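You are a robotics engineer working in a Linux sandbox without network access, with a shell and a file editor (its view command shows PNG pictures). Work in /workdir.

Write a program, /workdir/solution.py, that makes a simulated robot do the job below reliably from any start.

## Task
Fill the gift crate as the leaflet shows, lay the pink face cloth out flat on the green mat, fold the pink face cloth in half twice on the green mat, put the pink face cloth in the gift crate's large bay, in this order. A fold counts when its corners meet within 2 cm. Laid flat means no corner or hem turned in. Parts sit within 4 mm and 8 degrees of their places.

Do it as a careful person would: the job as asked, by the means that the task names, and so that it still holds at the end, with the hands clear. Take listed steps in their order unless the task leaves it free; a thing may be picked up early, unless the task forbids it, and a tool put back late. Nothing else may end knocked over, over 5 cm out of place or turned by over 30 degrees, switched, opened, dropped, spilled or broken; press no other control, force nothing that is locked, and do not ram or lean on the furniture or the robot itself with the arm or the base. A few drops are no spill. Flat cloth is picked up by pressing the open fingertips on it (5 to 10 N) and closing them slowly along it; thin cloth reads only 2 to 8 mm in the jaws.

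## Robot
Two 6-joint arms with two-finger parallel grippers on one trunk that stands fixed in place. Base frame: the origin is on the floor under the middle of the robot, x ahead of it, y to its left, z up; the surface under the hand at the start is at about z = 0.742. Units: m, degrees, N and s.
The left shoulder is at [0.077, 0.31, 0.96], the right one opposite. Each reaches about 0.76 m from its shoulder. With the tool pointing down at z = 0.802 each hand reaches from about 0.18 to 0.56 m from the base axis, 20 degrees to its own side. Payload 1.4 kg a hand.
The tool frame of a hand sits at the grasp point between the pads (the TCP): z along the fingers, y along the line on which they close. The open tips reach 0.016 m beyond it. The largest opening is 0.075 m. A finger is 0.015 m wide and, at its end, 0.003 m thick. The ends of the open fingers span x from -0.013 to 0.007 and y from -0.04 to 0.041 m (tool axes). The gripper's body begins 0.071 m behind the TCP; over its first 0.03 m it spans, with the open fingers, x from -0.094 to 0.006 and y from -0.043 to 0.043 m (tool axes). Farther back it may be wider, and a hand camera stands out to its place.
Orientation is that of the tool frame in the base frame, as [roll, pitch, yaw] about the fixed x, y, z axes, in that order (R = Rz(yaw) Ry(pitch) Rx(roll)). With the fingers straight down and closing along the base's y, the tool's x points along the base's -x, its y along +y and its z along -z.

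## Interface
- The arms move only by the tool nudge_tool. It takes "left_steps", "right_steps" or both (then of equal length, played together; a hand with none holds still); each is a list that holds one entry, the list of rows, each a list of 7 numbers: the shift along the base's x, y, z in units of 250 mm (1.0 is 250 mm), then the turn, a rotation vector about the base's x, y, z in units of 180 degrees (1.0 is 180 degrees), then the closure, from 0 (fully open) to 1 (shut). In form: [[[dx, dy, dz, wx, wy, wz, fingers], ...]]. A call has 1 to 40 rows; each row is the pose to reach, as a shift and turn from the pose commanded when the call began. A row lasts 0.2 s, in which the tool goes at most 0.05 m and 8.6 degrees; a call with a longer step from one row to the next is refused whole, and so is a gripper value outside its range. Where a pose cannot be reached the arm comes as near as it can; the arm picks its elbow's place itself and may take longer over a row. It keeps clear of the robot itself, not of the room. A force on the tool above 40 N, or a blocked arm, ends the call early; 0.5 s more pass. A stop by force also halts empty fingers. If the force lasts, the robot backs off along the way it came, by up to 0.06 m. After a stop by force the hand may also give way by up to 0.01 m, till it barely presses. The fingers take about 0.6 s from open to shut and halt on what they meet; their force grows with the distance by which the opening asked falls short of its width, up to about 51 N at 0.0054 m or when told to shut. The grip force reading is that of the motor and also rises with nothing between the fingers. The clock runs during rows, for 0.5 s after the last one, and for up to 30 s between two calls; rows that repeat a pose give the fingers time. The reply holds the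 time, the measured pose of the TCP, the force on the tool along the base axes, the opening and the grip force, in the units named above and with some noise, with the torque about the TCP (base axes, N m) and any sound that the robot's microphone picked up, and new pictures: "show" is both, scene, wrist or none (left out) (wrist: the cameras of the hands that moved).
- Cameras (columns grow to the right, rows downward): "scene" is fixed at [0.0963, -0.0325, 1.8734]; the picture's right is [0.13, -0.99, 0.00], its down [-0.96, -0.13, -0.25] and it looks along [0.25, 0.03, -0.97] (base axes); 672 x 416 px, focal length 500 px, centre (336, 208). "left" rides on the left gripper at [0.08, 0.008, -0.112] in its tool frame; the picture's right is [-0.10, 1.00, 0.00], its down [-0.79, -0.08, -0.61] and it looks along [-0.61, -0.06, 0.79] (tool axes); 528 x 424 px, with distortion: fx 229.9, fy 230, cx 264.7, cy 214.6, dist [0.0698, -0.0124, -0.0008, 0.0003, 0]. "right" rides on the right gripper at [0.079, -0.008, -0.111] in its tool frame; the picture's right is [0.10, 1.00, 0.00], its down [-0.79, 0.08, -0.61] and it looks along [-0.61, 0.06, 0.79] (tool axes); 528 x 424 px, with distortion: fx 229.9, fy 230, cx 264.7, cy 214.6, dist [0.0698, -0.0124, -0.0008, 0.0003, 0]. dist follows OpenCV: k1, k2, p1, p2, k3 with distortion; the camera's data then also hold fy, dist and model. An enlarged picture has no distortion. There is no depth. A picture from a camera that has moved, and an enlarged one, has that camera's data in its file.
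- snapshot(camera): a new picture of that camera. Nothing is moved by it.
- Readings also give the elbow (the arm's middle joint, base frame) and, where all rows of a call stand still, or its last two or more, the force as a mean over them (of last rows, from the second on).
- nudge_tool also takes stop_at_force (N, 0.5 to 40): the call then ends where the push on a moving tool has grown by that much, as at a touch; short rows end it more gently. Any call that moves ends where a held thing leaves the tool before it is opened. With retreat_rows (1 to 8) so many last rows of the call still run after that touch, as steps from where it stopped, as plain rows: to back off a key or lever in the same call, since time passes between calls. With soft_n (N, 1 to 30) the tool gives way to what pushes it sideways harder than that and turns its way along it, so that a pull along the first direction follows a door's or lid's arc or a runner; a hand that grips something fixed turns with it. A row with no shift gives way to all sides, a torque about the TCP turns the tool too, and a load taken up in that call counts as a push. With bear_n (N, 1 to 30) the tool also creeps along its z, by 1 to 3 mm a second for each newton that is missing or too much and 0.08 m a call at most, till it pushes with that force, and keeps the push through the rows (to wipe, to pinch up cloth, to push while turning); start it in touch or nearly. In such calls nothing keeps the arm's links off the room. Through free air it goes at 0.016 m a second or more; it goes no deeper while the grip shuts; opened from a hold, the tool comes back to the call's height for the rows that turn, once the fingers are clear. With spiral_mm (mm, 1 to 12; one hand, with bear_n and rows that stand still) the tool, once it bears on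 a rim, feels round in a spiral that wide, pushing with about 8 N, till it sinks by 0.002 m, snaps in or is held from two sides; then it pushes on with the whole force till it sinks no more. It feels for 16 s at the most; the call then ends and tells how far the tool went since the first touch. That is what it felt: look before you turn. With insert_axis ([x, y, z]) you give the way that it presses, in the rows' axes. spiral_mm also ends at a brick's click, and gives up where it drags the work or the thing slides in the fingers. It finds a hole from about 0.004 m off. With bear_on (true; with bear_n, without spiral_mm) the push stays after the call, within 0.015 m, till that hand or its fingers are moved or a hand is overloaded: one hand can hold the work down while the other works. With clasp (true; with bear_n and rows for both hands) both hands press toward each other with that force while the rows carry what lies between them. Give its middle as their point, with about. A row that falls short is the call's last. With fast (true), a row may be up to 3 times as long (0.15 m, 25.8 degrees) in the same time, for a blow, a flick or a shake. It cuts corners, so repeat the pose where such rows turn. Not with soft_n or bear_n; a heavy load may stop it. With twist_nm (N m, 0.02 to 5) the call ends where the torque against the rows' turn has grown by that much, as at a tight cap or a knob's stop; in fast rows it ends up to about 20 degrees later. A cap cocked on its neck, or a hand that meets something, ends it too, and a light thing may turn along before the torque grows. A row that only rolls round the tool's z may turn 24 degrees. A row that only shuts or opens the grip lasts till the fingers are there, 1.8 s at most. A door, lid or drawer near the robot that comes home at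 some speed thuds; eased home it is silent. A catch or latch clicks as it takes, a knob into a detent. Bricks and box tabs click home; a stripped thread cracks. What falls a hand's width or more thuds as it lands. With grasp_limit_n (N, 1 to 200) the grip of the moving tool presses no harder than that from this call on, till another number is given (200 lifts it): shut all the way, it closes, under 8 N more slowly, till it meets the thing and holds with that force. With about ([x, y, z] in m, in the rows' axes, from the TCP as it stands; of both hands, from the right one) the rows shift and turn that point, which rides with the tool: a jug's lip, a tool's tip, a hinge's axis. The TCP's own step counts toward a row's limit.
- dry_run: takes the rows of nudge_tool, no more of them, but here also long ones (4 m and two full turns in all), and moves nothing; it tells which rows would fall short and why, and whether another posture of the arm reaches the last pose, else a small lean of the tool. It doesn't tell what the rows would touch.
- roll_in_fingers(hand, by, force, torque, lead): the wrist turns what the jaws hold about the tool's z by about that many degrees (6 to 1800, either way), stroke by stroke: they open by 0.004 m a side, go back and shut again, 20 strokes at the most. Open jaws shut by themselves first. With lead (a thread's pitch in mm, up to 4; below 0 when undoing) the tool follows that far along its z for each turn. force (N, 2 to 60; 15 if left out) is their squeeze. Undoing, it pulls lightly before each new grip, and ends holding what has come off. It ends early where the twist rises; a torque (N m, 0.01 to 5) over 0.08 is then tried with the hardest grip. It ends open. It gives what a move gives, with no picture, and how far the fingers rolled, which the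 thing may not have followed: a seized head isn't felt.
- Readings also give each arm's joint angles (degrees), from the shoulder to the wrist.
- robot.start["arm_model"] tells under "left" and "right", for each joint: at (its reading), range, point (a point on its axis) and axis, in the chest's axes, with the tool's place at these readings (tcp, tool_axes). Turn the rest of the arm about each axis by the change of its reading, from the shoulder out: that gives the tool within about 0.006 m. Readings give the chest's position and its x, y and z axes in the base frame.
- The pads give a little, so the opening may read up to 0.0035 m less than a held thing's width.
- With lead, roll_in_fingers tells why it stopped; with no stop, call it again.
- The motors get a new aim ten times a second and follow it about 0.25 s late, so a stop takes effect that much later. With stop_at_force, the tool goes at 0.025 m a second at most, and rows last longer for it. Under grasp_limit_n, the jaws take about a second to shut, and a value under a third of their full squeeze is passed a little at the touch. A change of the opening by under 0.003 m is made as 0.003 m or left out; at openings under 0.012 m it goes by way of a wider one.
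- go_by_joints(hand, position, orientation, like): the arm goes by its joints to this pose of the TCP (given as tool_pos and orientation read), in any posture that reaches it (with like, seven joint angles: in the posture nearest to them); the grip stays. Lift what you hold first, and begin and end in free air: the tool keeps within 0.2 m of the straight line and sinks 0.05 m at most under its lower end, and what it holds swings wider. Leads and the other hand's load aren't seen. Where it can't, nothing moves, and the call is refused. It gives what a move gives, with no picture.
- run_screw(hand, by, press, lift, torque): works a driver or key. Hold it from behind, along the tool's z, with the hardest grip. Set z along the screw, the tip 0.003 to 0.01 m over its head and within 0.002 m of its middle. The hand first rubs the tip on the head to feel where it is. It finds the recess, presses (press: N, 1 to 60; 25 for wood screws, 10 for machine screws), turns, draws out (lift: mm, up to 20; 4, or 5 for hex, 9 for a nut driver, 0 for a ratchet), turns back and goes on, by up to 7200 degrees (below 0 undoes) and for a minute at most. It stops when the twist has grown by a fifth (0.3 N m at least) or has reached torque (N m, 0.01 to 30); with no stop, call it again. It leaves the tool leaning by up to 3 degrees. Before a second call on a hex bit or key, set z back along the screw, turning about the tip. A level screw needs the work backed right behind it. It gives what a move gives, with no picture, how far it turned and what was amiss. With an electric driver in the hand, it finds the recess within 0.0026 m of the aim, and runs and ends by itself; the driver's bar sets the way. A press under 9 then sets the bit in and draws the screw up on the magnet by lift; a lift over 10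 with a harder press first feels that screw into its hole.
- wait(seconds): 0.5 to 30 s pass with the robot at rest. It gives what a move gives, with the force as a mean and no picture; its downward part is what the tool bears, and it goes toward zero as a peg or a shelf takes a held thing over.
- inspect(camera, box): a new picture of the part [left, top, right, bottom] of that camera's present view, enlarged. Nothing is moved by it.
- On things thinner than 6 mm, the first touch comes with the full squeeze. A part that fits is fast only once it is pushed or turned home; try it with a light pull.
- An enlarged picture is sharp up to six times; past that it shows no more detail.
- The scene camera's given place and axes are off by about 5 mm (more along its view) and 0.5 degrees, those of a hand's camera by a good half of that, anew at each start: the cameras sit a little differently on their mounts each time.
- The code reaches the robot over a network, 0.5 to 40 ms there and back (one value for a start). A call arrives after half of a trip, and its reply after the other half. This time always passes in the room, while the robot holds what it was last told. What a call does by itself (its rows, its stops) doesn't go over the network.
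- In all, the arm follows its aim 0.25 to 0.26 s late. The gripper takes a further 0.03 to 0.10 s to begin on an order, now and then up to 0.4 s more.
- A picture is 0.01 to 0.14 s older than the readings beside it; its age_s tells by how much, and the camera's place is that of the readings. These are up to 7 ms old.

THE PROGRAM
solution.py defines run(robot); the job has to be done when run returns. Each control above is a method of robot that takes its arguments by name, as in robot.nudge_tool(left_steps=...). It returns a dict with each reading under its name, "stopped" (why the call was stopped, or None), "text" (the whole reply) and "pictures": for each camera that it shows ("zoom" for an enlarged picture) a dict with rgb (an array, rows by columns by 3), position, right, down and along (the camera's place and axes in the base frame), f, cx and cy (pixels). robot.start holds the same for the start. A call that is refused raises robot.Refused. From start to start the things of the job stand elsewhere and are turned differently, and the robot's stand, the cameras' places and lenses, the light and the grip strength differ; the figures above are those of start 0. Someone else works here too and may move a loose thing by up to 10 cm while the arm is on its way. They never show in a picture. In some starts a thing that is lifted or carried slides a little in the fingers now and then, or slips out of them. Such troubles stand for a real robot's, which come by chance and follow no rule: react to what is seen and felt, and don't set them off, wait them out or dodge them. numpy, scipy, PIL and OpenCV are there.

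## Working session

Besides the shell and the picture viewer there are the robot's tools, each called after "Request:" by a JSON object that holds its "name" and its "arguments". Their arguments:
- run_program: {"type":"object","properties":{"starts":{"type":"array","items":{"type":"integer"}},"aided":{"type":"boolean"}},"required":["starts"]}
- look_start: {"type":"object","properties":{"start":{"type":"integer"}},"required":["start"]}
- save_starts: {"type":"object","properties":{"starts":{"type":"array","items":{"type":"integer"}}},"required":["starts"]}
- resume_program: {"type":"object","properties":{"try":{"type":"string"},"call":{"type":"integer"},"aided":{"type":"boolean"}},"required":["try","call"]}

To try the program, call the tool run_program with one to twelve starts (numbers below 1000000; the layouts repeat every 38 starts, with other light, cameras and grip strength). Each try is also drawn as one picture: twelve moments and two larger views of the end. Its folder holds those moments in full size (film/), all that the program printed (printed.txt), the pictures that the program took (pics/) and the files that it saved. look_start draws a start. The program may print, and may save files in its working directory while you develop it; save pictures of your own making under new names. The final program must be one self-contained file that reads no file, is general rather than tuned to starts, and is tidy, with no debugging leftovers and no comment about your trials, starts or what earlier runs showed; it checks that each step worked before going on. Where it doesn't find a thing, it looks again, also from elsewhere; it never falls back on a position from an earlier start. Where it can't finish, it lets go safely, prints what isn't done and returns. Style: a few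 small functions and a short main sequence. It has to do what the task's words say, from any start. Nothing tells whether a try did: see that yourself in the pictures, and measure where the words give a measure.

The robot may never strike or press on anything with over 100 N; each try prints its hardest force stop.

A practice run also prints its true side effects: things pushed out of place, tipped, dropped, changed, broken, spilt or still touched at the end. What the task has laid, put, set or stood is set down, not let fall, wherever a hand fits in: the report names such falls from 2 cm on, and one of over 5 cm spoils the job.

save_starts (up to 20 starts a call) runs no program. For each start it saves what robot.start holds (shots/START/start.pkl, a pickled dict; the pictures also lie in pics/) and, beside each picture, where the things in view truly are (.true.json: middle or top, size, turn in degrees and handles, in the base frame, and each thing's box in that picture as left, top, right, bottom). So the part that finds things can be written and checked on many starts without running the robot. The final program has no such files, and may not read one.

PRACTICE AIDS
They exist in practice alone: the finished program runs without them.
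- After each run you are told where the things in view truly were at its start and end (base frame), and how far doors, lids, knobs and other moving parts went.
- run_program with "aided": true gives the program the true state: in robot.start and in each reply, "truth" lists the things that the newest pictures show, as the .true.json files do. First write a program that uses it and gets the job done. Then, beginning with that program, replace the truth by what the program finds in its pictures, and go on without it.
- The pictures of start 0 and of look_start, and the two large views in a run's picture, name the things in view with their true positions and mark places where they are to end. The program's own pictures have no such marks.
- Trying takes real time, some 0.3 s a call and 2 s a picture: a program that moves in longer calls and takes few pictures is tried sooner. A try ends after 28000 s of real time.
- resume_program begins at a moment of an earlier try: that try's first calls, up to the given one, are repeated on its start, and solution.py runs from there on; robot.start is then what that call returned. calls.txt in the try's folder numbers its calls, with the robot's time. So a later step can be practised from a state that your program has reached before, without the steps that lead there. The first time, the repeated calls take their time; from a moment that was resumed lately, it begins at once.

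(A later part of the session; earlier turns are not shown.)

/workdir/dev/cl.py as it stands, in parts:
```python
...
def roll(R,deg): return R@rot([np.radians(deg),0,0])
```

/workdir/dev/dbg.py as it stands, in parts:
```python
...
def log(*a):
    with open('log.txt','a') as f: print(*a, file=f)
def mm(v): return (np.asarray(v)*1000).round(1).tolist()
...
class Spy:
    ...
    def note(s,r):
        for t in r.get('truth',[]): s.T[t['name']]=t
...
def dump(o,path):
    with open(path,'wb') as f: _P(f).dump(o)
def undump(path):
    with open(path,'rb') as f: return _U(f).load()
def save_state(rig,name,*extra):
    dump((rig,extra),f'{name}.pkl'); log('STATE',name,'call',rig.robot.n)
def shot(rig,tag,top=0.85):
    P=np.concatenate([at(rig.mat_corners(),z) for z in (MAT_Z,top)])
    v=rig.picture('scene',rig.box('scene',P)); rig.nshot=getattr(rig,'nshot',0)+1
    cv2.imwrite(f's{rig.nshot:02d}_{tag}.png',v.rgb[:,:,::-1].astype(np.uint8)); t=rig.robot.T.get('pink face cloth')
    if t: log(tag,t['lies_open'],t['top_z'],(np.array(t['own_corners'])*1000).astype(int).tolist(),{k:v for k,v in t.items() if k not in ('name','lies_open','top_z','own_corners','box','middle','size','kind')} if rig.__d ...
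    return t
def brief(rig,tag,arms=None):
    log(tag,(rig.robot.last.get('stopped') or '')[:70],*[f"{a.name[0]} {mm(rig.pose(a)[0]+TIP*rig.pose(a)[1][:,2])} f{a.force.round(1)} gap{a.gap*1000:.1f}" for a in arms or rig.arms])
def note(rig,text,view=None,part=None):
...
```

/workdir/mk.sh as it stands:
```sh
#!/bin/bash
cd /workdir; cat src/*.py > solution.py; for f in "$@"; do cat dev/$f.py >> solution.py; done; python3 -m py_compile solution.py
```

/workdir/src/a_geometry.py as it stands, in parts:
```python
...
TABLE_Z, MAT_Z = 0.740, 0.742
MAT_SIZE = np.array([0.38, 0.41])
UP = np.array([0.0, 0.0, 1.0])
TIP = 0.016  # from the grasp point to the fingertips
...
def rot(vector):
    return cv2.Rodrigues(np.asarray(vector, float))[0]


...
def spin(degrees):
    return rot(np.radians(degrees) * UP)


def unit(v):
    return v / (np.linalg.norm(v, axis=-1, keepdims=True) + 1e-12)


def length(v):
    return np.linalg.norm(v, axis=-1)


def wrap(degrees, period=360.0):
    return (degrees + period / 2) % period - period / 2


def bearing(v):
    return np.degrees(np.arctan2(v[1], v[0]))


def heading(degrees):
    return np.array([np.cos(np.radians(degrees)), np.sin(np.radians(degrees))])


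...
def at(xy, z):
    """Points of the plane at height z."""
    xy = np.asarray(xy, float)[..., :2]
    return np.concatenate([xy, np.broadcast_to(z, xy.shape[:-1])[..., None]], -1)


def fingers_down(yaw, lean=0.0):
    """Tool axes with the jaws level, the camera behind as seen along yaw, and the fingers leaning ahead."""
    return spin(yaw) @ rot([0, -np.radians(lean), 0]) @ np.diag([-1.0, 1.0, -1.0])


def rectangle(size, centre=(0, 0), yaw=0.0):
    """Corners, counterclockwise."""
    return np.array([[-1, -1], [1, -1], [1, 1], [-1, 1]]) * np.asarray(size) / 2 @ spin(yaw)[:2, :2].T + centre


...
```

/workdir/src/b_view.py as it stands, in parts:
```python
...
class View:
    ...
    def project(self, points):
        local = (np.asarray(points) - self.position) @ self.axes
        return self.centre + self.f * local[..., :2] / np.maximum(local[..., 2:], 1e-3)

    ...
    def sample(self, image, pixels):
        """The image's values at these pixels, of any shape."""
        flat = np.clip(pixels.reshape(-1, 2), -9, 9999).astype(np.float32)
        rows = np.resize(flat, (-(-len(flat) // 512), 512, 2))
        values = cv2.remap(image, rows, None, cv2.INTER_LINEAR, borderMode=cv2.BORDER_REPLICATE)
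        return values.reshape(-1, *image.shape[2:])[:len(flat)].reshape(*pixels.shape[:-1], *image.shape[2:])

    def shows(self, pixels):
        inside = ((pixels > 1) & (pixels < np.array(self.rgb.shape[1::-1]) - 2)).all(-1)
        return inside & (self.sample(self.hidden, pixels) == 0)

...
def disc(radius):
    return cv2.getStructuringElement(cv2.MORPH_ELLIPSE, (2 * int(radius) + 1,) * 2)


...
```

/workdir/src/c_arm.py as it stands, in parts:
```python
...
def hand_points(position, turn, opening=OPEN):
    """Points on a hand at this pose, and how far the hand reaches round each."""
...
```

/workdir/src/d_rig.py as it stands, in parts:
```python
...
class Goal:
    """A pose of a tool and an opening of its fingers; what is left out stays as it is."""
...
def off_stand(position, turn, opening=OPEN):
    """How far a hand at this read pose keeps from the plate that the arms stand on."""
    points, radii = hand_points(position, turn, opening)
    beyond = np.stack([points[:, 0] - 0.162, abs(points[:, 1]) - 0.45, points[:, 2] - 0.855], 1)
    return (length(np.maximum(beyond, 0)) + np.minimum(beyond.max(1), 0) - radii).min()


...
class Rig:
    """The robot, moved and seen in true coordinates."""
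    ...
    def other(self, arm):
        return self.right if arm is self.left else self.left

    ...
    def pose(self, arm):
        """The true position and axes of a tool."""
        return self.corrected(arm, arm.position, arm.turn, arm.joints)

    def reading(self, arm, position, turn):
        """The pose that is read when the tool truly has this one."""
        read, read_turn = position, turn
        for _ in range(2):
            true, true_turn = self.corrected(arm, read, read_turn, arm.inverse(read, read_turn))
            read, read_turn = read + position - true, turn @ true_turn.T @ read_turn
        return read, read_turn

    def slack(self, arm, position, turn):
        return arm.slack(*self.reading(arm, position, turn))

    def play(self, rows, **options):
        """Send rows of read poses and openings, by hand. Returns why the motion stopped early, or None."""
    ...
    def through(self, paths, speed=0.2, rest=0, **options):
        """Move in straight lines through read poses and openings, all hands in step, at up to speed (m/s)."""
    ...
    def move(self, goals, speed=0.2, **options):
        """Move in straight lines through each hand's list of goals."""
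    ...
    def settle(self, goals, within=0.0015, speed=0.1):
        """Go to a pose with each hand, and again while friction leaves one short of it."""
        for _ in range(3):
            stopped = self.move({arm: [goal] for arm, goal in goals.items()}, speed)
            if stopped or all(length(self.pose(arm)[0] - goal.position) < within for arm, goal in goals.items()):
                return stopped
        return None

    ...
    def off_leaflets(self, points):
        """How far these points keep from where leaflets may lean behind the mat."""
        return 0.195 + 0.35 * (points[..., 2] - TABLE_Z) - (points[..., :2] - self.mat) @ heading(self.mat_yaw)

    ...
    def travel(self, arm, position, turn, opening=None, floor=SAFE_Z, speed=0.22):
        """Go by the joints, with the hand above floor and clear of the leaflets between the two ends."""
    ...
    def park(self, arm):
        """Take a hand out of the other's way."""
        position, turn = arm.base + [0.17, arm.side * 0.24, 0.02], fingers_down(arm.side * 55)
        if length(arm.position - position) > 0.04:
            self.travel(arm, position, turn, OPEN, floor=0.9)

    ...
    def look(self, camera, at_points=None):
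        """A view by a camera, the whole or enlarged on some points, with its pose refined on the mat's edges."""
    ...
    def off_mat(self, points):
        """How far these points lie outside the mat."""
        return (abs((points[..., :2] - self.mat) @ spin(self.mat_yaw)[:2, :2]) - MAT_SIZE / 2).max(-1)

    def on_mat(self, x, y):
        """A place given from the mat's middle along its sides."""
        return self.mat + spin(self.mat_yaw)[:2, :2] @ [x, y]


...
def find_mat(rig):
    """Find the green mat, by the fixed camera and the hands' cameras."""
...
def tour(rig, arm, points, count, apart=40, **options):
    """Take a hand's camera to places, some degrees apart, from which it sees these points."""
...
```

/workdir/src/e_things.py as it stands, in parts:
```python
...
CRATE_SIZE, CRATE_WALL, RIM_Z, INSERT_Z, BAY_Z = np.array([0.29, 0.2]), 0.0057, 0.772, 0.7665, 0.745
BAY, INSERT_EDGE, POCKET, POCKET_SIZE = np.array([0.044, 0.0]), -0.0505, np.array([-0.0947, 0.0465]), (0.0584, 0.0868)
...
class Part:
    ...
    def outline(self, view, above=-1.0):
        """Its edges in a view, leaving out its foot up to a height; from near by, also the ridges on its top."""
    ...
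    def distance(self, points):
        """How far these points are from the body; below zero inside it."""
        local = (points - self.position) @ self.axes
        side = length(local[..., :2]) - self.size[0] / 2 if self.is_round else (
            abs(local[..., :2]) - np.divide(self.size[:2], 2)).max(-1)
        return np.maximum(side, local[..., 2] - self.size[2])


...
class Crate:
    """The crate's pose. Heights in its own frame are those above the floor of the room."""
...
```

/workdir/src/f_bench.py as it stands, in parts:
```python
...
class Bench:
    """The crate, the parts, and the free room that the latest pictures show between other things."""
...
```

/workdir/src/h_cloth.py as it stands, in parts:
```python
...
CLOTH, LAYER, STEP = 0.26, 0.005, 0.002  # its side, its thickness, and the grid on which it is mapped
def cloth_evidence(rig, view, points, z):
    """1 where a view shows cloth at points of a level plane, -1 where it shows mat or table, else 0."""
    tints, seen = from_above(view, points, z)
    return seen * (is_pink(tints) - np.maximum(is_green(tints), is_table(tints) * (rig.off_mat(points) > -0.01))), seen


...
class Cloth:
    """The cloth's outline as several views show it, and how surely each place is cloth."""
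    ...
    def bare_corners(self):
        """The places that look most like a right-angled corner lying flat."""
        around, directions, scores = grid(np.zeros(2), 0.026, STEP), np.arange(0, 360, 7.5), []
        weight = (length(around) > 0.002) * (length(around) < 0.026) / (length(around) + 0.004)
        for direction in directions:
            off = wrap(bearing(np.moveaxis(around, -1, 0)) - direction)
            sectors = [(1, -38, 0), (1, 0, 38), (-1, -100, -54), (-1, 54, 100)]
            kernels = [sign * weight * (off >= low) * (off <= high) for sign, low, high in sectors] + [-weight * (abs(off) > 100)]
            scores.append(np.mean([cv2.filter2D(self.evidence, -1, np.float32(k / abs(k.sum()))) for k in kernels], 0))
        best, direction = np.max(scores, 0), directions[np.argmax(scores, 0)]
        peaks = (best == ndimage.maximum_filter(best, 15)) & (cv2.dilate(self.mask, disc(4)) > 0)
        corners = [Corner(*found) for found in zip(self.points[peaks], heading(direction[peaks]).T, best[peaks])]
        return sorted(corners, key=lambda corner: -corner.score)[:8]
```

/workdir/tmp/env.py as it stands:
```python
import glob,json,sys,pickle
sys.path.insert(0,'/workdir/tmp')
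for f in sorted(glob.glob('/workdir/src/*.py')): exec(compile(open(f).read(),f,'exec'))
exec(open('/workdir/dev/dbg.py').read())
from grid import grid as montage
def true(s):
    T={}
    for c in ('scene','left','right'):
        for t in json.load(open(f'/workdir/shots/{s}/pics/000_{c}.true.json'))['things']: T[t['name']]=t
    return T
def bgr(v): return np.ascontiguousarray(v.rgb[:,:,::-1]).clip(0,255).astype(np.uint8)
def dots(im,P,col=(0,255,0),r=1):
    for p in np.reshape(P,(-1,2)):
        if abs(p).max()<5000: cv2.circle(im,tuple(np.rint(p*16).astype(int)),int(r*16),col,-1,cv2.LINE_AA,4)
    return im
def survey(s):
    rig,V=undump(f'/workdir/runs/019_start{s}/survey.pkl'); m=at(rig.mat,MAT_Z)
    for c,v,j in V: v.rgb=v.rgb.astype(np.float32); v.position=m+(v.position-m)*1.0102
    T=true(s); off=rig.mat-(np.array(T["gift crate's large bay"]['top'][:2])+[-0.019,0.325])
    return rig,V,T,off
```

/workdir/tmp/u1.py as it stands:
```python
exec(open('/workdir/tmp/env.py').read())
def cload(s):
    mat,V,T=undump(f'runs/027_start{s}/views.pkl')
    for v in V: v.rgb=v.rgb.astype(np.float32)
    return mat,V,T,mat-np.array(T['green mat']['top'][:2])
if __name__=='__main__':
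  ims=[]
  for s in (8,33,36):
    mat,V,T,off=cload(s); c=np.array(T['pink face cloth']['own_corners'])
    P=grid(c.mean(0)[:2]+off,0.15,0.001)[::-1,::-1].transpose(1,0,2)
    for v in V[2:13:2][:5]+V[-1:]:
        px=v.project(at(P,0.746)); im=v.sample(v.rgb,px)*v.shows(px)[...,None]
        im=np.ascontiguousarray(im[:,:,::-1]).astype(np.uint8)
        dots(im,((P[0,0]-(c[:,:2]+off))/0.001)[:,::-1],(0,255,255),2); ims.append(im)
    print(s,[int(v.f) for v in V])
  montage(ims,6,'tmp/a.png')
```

View /workdir/tmp/a.png

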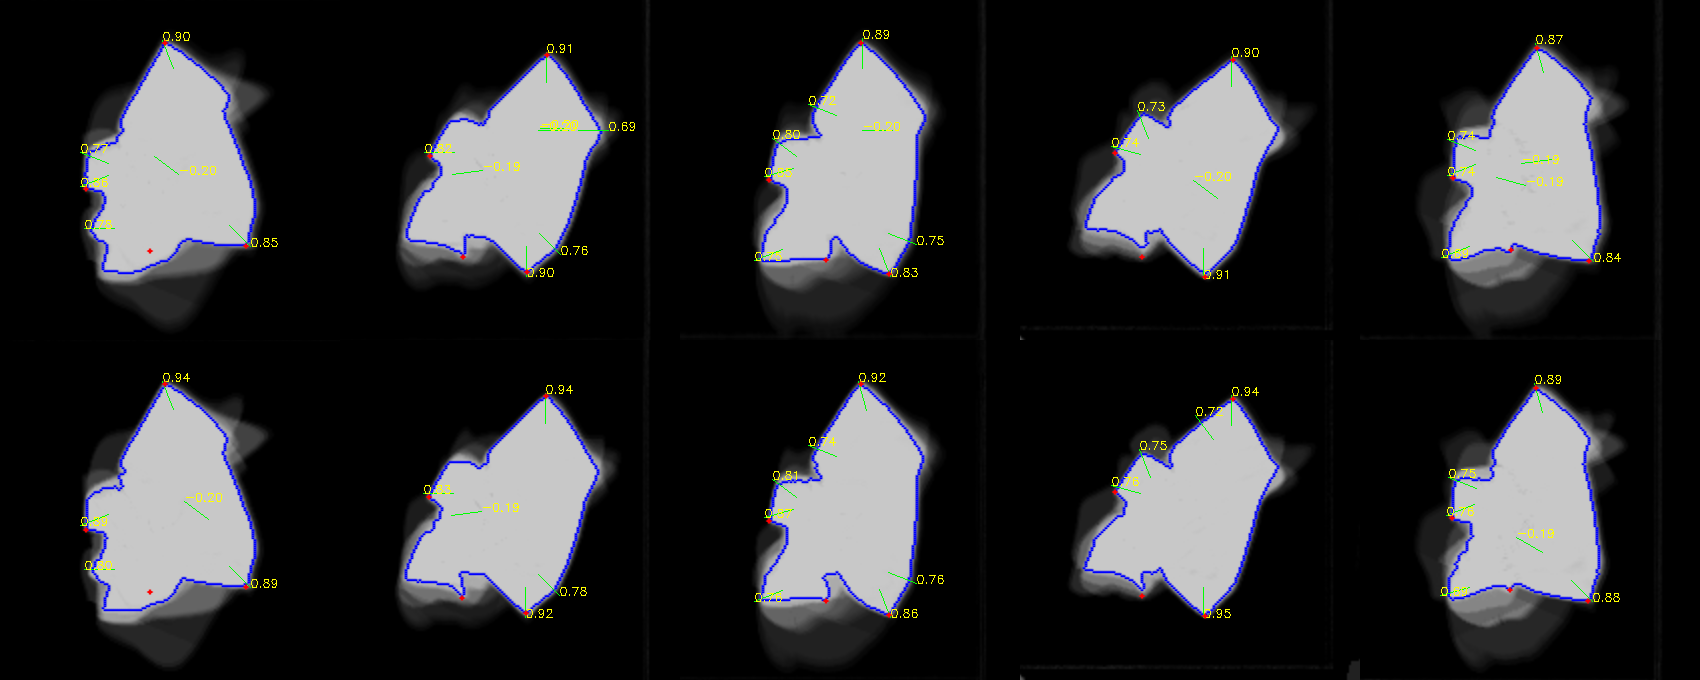

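```bash
cd /workdir && python3 - <<'E'
p='/workdir/src/h_cloth.py'; s=open(p).read()
s=s.replace('''            scores.append(np.mean([cv2.filter2D(self.evidence, -1, np.float32(k / abs(k.sum()))) for k in kernels], 0))
''','''            fits = [cv2.filter2D(self.evidence, -1, np.float32(kernel / abs(kernel.sum()))) for kernel in kernels]
            scores.append((2 * np.mean(fits, 0) + np.min(fits, 0)) / 3)
''')
s=s.replace("peaks = (best == ndimage.maximum_filter(best, 15)) & (cv2.dilate(self.mask, disc(4)) > 0)","peaks = (best == ndimage.maximum_filter(best, 15)) & (cv2.dilate(self.mask, disc(4)) > 0) & (best > 0)")
s+='''
    def frame(self, yaw):
        """The outline's own corners, taken as a rectangle turned about so: near right, far right, far left, near left."""
        turned = cv2.minAreaRect(np.float32(self.outline))[2]
        diagonals = rectangle((2, 2), yaw=yaw + wrap(turned - yaw, 90))
        reach = self.outline @ diagonals.T
        return np.array([self.outline[column > column.max() - 0.0015].mean(0) for column in reach.T]) + diagonals * STEP / 2

    def is_flat(self):
        """Whether it lies open, with no corner or hem turned in."""
        corners = self.frame(0)
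        sides = length(corners - np.roll(corners, 1, 0))
        return sides.min() > CLOTH - 0.02 and length(corners[:2] - corners[2:]).min() > 1.414 * CLOTH - 0.016 and (
            self.area > 0.94 * CLOTH ** 2)

    def has_moved(self, rig, views):
        """Whether these views show the mat where the cloth was."""
        inner = self.points[cv2.erode(self.mask, disc(3)) > 0]
        return any((cloth_evidence(rig, view, inner, MAT_Z + 0.003)[0] < -0.5).sum() * STEP ** 2 > 3e-4 for view in views)


def see_cloth(rig, layers, around=None, half=0.19):
    """Look at the cloth with all the cameras."""
    around = rig.mat if around is None else around
    views, frame = [], at(rectangle((2 * half, 2 * half), around), MAT_Z)
    for arm in sorted(rig.arms, key=lambda arm: -length(rig.other(arm).position[:2] - around)):
        rig.park(rig.other(arm))
        views += [rig.look(arm.name) for _ in tour(rig, arm, frame, 2, apart=60)]
    rig.park(arm)
    views.append(rig.look("scene", at(rectangle(MAT_SIZE + 0.1, around), MAT_Z)))
    cloth = Cloth(rig, views, layers, around)
    note_cloth(rig, cloth, views)
    return cloth
'''
open(p,'w').write(s)
E
cat > src/i_fold.py <<'E'


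# ---------------------------------------------------------------- handling the cloth

def tips_goal(tips, turn, opening=None):
    return Goal(tips - TIP * turn[:, 2], turn, opening)


def tips_of(rig, arm):
    position, turn = rig.pose(arm)
    return position + TIP * turn[:, 2]


def tips_ease(bench, arm, goal):
    """The room (m) that a hand has at this goal, up to what is enough; a degree to a joint's limit counts as 1 mm."""
    rig = bench.rig
    if arm.slack(goal.position, goal.turn) < -12:
        return 0.001 * arm.slack(goal.position, goal.turn)
    read = rig.reading(arm, goal.position, goal.turn)
    points, radii = hand_points(goal.position, goal.turn, 0.05)
    over_crate = (abs((points - bench.crate.position) @ bench.crate.axes)[:, :2] < CRATE_SIZE / 2).all(1)
    free = np.maximum(np.maximum(points[:, 2] - 0.812, 0.04 - rig.off_mat(points)), over_crate)
    room = np.min([free, rig.off_leaflets(points) + 0.008] + [part.distance(points) for part in bench.seated], 0) - radii
    return min(room.min(), off_stand(*read, 0.05), 0.001 * arm.slack(*read), 0.006)


def best_goal(bench, arm, tips, yaw, lean, askew=30, roll=0.0):
    """A goal for the fingertips with about this yaw and lean, as reach and room allow, and a score for it."""
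    best = (-1.0, None)
    ways = itertools.product(np.arange(-askew, askew + 1, 7.5), np.arange(-10, 46, 5))
    for cost, turned, leaning in sorted((4e-5 * (abs(t) + abs(l - lean)), t, l) for t, l in ways):
        if 0.006 - cost <= best[0]:
            break
        goal = tips_goal(tips, rot(np.radians(roll) * at(heading(yaw + turned), 0)) @ fingers_down(yaw + turned, leaning))
        best = max(best, (tips_ease(bench, arm, goal) - cost, goal), key=lambda pair: pair[0])
    return best


def holds_cloth(arm):
    return arm.opening == 0 and arm.gap > 0.0015


def pinch(rig, cloth, goals, opening, layers=1):
    """Press the open fingertips on the cloth and shut them. goals: by hand, a goal at the mat's height and a shift
    of the hand while it shuts. Returns whether every hand holds cloth."""
    for arm in rig.arms:
        if arm not in goals:
            rig.park(arm)
    for arm, (goal, _) in goals.items():
        rig.travel(arm, goal.position + 0.065 * UP, goal.turn, opening, floor=0.8)
    if cloth.has_moved(rig, [rig.look(arm.name) for arm in goals] + [rig.look("scene", at(cloth.outline, MAT_Z))]):
        note(rig, 'cloth has moved')
        return False
    rig.settle({arm: Goal(goal.position + (0.011 + LAYER * layers) * UP, goal.turn) for arm, (goal, _) in goals.items()}, 0.002)
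    for arm in goals:
        rig.shift(arm, -0.04 * UP, stop_at_force=4)
    brief(rig, ' touch', list(goals))
    rig.play({arm: [(arm.position + at(shift, 0) * t, arm.turn, opening * (1 - t)) for t in np.r_[0, 0, np.linspace(0, 1, 9)]]
              for arm, (_, shift) in goals.items()}, bear_n=7, insert_axis=[0, 0, -1])
    brief(rig, ' shut', list(goals))
    return all(holds_cloth(arm) for arm in goals)


def draw(bench, paths, speed=0.08, askew=30):
    """Move the fingertips along paths of (place, yaw, lean), by hand. Returns whether the cloth is still held."""
    found = {arm: [best_goal(bench, arm, *stop, askew) for stop in path] for arm, path in paths.items()}
    stopped = bench.rig.move({arm: [goal for _, goal in path] for arm, path in found.items()}, speed)
    brief(bench.rig, ' draw ' + str([[round(1000 * s) for s, _ in path] for path in found.values()]), list(paths))
    return all(holds_cloth(arm) for arm in paths)


def release(rig, arms, opening, brush=(0.0, 0.0)):
    """Open the fingers, brush on along the cloth, and lift them."""
    rig.through({arm: [(arm.position, arm.turn, opening)] for arm in arms}, rest=2)
    rig.through({arm: [(arm.position + at(brush, rise), arm.turn, opening) for rise in (0.0, 0.08)] for arm in arms}, 0.08)


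def folding_place(rig):
    """Where on the mat the open cloth is best reached: not too near the robot, and a little to one side."""
    wanted = np.array([0.4, 0.07 if rig.mat[1] > 0 else -0.07])
    return rig.on_mat(*np.clip((wanted - rig.mat) @ spin(rig.mat_yaw)[:2, :2], [-0.04, -0.055], [0.04, 0.055]))


def corner_grips(bench, cloth):
    """Pinches of two corners that seem to share a side, by the left and the right hand, the most promising first."""
    found = []
    for left, right in itertools.permutations(cloth.bare_corners(), 2):
        across, yaw = length(left.place - right.place), wrap(bearing(left.place - right.place) - 90)
        sides = (cloth.outline - left.place) @ heading(yaw)
        if 0.11 < across < CLOTH + 0.012 and abs(yaw) < 100:
            goals = [best_goal(bench, arm, at(corner.place + 0.032 * corner.inward, MAT_Z + 0.003), yaw, 20)
                     for arm, corner in zip(bench.rig.arms, (left, right))]
            score = left.score + right.score + 2 * across - 5 * min(sides.max(), -sides.min()) + 30 * min(s for s, _ in goals)
            found.append((score, {arm: (goal, np.zeros(2)) for arm, (_, goal) in zip(bench.rig.arms, goals)}))
    note(bench.rig, 'grips ' + str([round(s, 2) for s, _ in sorted(found, key=lambda pair: -pair[0])[:4]]))
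    return [goals for _, goals in sorted(found, key=lambda pair: -pair[0])]


def spread(bench, cloth):
    """Lift the cloth by two corners, and lay it down again drawing it away from the robot."""
    rig = bench.rig
    goals = corner_grips(bench, cloth)[0]
    if pinch(rig, cloth, goals, 0.05):
        apart = min(length(tips_of(rig, rig.left) - tips_of(rig, rig.right)) + 0.04, CLOTH - 0.065)
        middle, axes = folding_place(rig), spin(rig.mat_yaw)[:2, :2]
        rig.through({arm: [(arm.position + 0.08 * UP, arm.turn, 0)] for arm in rig.arms}, 0.1)
        for stops in ([(0.02, 1.0), (-0.14, 1.01)], [(-0.09, 0.955), (-0.01, 0.87), (0.07, 0.78), (0.09, 0.755)]):
            draw(bench, {arm: [(at(middle + axes @ [x, arm.side * apart / 2], z), rig.mat_yaw, 25) for x, z in stops]
                         for arm in rig.arms})
            film(rig, 'spread')
    release(rig, rig.arms, 0.03)


def edge_pinch(bench, arm, edge, outward, depth, opening, yaw, lean, roll=0.0):
    """A pinch with one finger at this depth from an edge, and the other pushing the edge toward it from outside."""
    score, goal = best_goal(bench, arm, at(edge + (opening / 2 - depth) * outward, MAT_Z + 0.003), yaw, lean, 15, roll)
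    across = unit(goal.turn[:2, 1]) * np.sign(goal.turn[:2, 1] @ outward)
    goal.position[:2] += opening / 2 * (across - outward)
    return score, (goal, -opening / 2 * across)


def arc(start, end, stops):
    return [at(start[:2] + share * (end - start[:2]), MAT_Z + height) for share, height in stops]


def fold_toward_robot(bench, cloth):
    """Fold the open cloth's far corners onto its near ones, with both hands."""
    rig, corners = bench.rig, cloth.frame(bench.rig.mat_yaw)
    ahead = unit(corners[1] + corners[2] - corners[0] - corners[3])
    yaw, goals, ends = bearing(ahead), {}, {}
    for arm, far, near in ((rig.left, corners[2], corners[3]), (rig.right, corners[1], corners[0])):
        inward = heading(yaw - 90 * arm.side)
        outward = heading(yaw + 15 * arm.side)
        goals[arm] = edge_pinch(bench, arm, far + 0.014 * inward, outward, 0.032, 0.04, yaw - 75 * arm.side, 20)[1]
        held = goals[arm][0].position[:2] + TIP * goals[arm][0].turn[:2, 2] + goals[arm][1] - far
        ends[arm] = near + held + (0.005 - 2 * held @ ahead) * ahead
    if not pinch(rig, cloth, goals, 0.04):
        release(rig, rig.arms, 0.04)
        return False
    stops = [(0.04, 0.033), (0.2, 0.073), (0.5, 0.093), (0.8, 0.063), (0.96, 0.031), (1.0, 0.019)]
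    held = draw(bench, {arm: [(place, yaw - arm.side * (75 + 20 * share), 20)
                              for place, (share, _) in zip(arc(tips_of(rig, arm), ends[arm], stops), stops)]
                        for arm in rig.arms})
    film(rig, 'fold1')
    release(rig, rig.arms, 0.04, -0.05 * ahead)
    return held


def fold_to_the_right(bench, cloth):
    """Fold the halved cloth's left end onto its right one, with the hand that reaches both better."""
    rig, corners = bench.rig, cloth.frame(bench.rig.mat_yaw)
    left, right = corners[2:].mean(0), corners[:2].mean(0)
    outward = unit(left - right)
    yaw, end = bearing(outward) - 90, right + 0.04 * outward
    arm = min(rig.arms, key=lambda arm: max(arm.distance(left), arm.distance(end)))
    if not pinch(rig, cloth, {arm: edge_pinch(bench, arm, left, outward, 0.037, 0.045, yaw, 10, -4)[1]}, 0.045, 2):
        release(rig, [arm], 0.045)
        return False
    stops = [(0.04, 0.036), (0.2, 0.071), (0.5, 0.091), (0.8, 0.066), (0.96, 0.04), (1.0, 0.03)]
    held = draw(bench, {arm: [(place, yaw, 10) for place in arc(tips_of(rig, arm), end, stops)]}, askew=0)
    film(rig, 'fold2')
    release(rig, [arm], 0.045, -0.06 * outward)
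    return held


def put_in_bay(bench, cloth):
    """Take the folded cloth by its open edge, and lay it in the crate's large bay."""
    rig, arm, corners = bench.rig, bench.rig.right, cloth.frame(bench.rig.mat_yaw)
    left, right = corners[2:].mean(0), corners[:2].mean(0)
    outward = unit(right - left)
    yaw = bearing(outward) + 90
    if not pinch(rig, cloth, {arm: edge_pinch(bench, arm, right, outward, 0.046, 0.055, yaw, 5, 6)[1]}, 0.055, 4):
        release(rig, [arm], 0.055)
        return False
    start, crate = tips_of(rig, arm), bench.crate
    over = crate.place(at(BAY + [0, 0.04], 0.9))
    draw(bench, {arm: [(start + at(-0.01 * outward, 0.04), yaw, 5), (start + at(-0.05 * outward, 0.12), yaw, 5),
                       (at([over[0], start[1]], 0.9), yaw, 5)]}, askew=0)
    film(rig, 'hang')
    stops = [(0.04, 0.9), (0.04, 0.86), (0.02, 0.82), (-0.02, 0.775), (-0.025, 0.762)]
    held = draw(bench, {arm: [(crate.place(at(BAY + [0, y], z)), bearing(crate.axes[:, 0]), 5) for y, z in stops]}, askew=0)
    film(rig, 'bay')
    release(rig, [arm], 0.055)
    return held
E
cat >> dev/dbg.py <<'E'
def film(rig,tag):
    shot(rig,tag,0.95)
def note_cloth(rig,cl,views):
    r=rig.robot; t=r.T.get('pink face cloth'); q=cl.frame(rig.mat_yaw)
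    out=f'{r.n:3d} {r.clock:5.0f} CLOTH area {cl.area/CLOTH**2:.3f} flat {cl.is_flat()} sides {mm(length(q-np.roll(q,-1,0)))} diag {mm(length(q[:2]-q[2:]))} mid {mm(cl.middle-rig.mat)}'
    im=cv2.resize(cv2.cvtColor(np.uint8((cl.evidence+1)*60),cv2.COLOR_GRAY2BGR),None,fx=2,fy=2); px=lambda p:(np.asarray(p)-cl.points[0,0])/STEP*2+0.5
    P=cv2.resize(np.float32(cl.points),None,fx=2,fy=2); acc=[(v.sample(v.rgb,v.project(at(P,0.747))),v.shows(v.project(at(P,0.747)))) for v in views[:-1]]
    im=np.ascontiguousarray((sum(a*s[...,None] for a,s in acc)/np.maximum(sum(s*1. for a,s in acc),1)[...,None])[:,:,::-1].astype(np.uint8))
    for p in px(cl.outline)[::2]: cv2.circle(im,tuple(np.rint(p).astype(int)),0,(255,255,0))
    for p in px(q): cv2.circle(im,tuple(np.rint(p).astype(int)),3,(0,255,0),1)
    if t:
        c=np.array(t['own_corners'])[:,:2]+true_off(rig); d=length(c[:,None]-c[None]); out+=f" | open {t['lies_open']} top {t['top_z']} d {mm(d[np.triu_indices(4,1)])}"
        for p in px(c): cv2.circle(im,tuple(np.rint(p).astype(int)),2,(0,0,255),-1)
    m=px(cl.middle).astype(int).clip(190,490); cv2.imwrite(f'c{r.n:03d}.png',np.ascontiguousarray(im[m[1]-190:m[1]+190,m[0]-190:m[0]+190].transpose(1,0,2)[::-1,::-1])); log(out)
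    dump((rig.mat,[replace(v,rgb=v.rgb.astype(np.uint8)) for v in views],dict(r.T)),f'c{r.n:03d}.pkl')
def true_off(rig):
    if not hasattr(rig,'off'): rig.off=rig.mat-(np.array([t for t in rig.robot.start['truth'] if t['name']=='green mat'][0]['top'][:2]) if any(t['name']=='green mat' for t in rig.robot.start.get('truth',[])) else np.array(rig.robot.T['green mat']['top'][:2]))
    return rig.off
E
cat > dev/c2.py <<'E'
def cloth_only(robot):
    rig=Rig(Spy(robot)); find_mat(rig); rig.look('scene'); bench=Bench(rig)
    bench.crate=Crate(at(rig.on_mat(-0.025,-0.325),RIM_Z),spin(rig.mat_yaw))
    for p in bench.parts: p.position=bench.crate.place(p.place); bench.seated.append(p)
    return rig,bench
def run(robot):
    rig,bench=cloth_only(robot)
    for i in range(3):
        cloth=see_cloth(rig,1)
        if cloth.is_flat(): break
        spread(bench,cloth)
    else: return
    save_state(rig,'flat',bench,cloth)
    if not fold_toward_robot(bench,cloth): return
    cloth=see_cloth(rig,2); save_state(rig,'fold1',bench,cloth)
    if not fold_to_the_right(bench,cloth): return
    cloth=see_cloth(rig,4); save_state(rig,'fold2',bench,cloth)
    put_in_bay(bench,cloth)
    see_cloth(rig,4,bench.crate.place(at(BAY,0))[:2],0.12)
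E
./mk.sh dbg c2 && cat > tmp/u3.py <<'E'
__name__='x'; exec(open('/workdir/tmp/u1.py').read()); import time
class R: n=0; clock=0
for s in (8,23,31,33,36):
    mat,V,T,off=cload(s); c=np.array(T['pink face cloth']['own_corners'])[:,:2]+off
    rig=undump(f'runs/027_start{s}/cal.pkl')[0]; rig.robot=R(); log=print
    bench=Bench(rig); bench.crate=Crate(at(rig.on_mat(-0.025,-0.325),RIM_Z),spin(rig.mat_yaw))
    for p in bench.parts: p.position=bench.crate.place(p.place); bench.seated.append(p)
    cl=Cloth(rig,V[1:-1:2]+V[-1:],1,mat); t=time.time(); G=corner_grips(bench,cl)[0]
    print(s,round(time.time()-t,1),[(a.name,mm(g.position[:2]-c[3 if a.side>0 else 2]),round(bearing(-g.turn[:,0])),round(np.degrees(np.arccos(-g.turn[2,2])))) for a,(g,_) in G.items()],[round(k.score,2) for k in cl.bare_corners()],mm(folding_place(rig)))
E
python3 tmp/u3.py
```

```text
  0     0 grips [np.float64(2.17), np.float64(2.13), np.float64(2.1), np.float64(1.99)]
8 1.6 [('left', [-140.2, -73.9], 30, 20), ('right', [3.5, 24.2], 30, 20)] [np.float32(0.88), np.float32(0.82), np.float32(0.81), np.float32(0.75), np.float32(0.69)] [460.0, -70.0]
  0     0 grips [np.float64(2.1), np.float64(2.09), np.float64(2.01), np.float64(1.94)]
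23 1.2 [('left', [-74.5, -119.0], 51, 20), ('right', [-3.4, 23.7], 51, 20)] [np.float32(0.88), np.float32(0.88), np.float32(0.75), np.float32(0.71), np.float32(0.7)] [375.0, -75.0]
  0     0 grips [np.float64(2.13), np.float64(2.07), np.float64(2.07), np.float64(2.04)]
31 1.4 [('left', [-98.4, -104.3], 37, 20), ('right', [-2.4, 24.7], 37, 20)] [np.float32(0.85), np.float32(0.79), np.float32(0.79), np.float32(0.76), np.float32(0.7), np.float32(0.69), np.float32(0.68)] [400.0, -70.0]
  0     0 grips [np.float64(2.08), np.float64(1.91), np.float64(1.79), np.float64(1.74)]
33 1.7 [('left', [-10.2, -31.4], 7, 45), ('right', [-8.6, 28.0], 7, 20)] [np.float32(0.89), np.float32(0.86), np.float32(0.73), np.float32(0.69), np.float32(0.67), np.float32(0.67), np.float32(0.64)] [400.0, -210.0]
  0     0 grips [np.float64(2.08), np.float64(1.98), np.float64(1.96), np.float64(1.92)]
36 1.3 [('left', [-18.3, -23.4], -14, 20), ('right', [4.0, 28.2], -14, 20)] [np.float32(0.83), np.float32(0.82), np.float32(0.69), np.float32(0.66)] [400.0, -70.0]
```

```bash
cd /workdir && python3 - <<'E'
p='/workdir/src/i_fold.py'; s=open(p).read()
s=s.replace("2 * across - 5 * min(sides.max(), -sides.min())","4 * across - 3 * min(sides.max(), -sides.min())")
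s=s.replace("4e-5 * (abs(t) + abs(l - lean))","3e-5 * abs(t) + 6e-5 * abs(l - lean)")
s=s.replace("MAT_Z + 0.003), yaw, 20)\n","MAT_Z + 0.003), yaw, 20, 45)\n")
s=s.replace("str([round(s, 2) for s, _ in sorted","str([round(float(s), 2) for s, _ in sorted")
open(p,'w').write(s)
E
python3 tmp/u3.py | cut -c1-110; ./mk.sh dbg c2
```

```text
  0     0 grips [2.65, 2.56, 2.53, 2.43]
8 1.5 [('left', [-22.7, -19.5], -22, 20), ('right', [3.2, 29.0], -22, 20)] [np.float32(0.88), np.float32(0.82)
  0     0 grips [2.66, 2.44, 2.43, 2.26]
23 1.3 [('left', [-5.5, -27.5], 5, 20), ('right', [-5.5, 27.5], 5, 20)] [np.float32(0.88), np.float32(0.88), n
  0     0 grips [2.62, 2.62, 2.47, 2.46]
31 1.4 [('left', [-15.7, -25.9], -7, 20), ('right', [-3.4, 28.6], -7, 20)] [np.float32(0.85), np.float32(0.79)
  0     0 grips [2.62, 2.37, 2.3, 2.19]
33 2.0 [('left', [-8.1, -28.8], -8, 35), ('right', [-8.6, 28.0], 7, 20)] [np.float32(0.89), np.float32(0.86), 
  0     0 grips [2.62, 2.51, 2.24, 2.23]
36 1.3 [('left', [-18.3, -23.4], -14, 20), ('right', [4.0, 28.2], -14, 20)] [np.float32(0.83), np.float32(0.82
```

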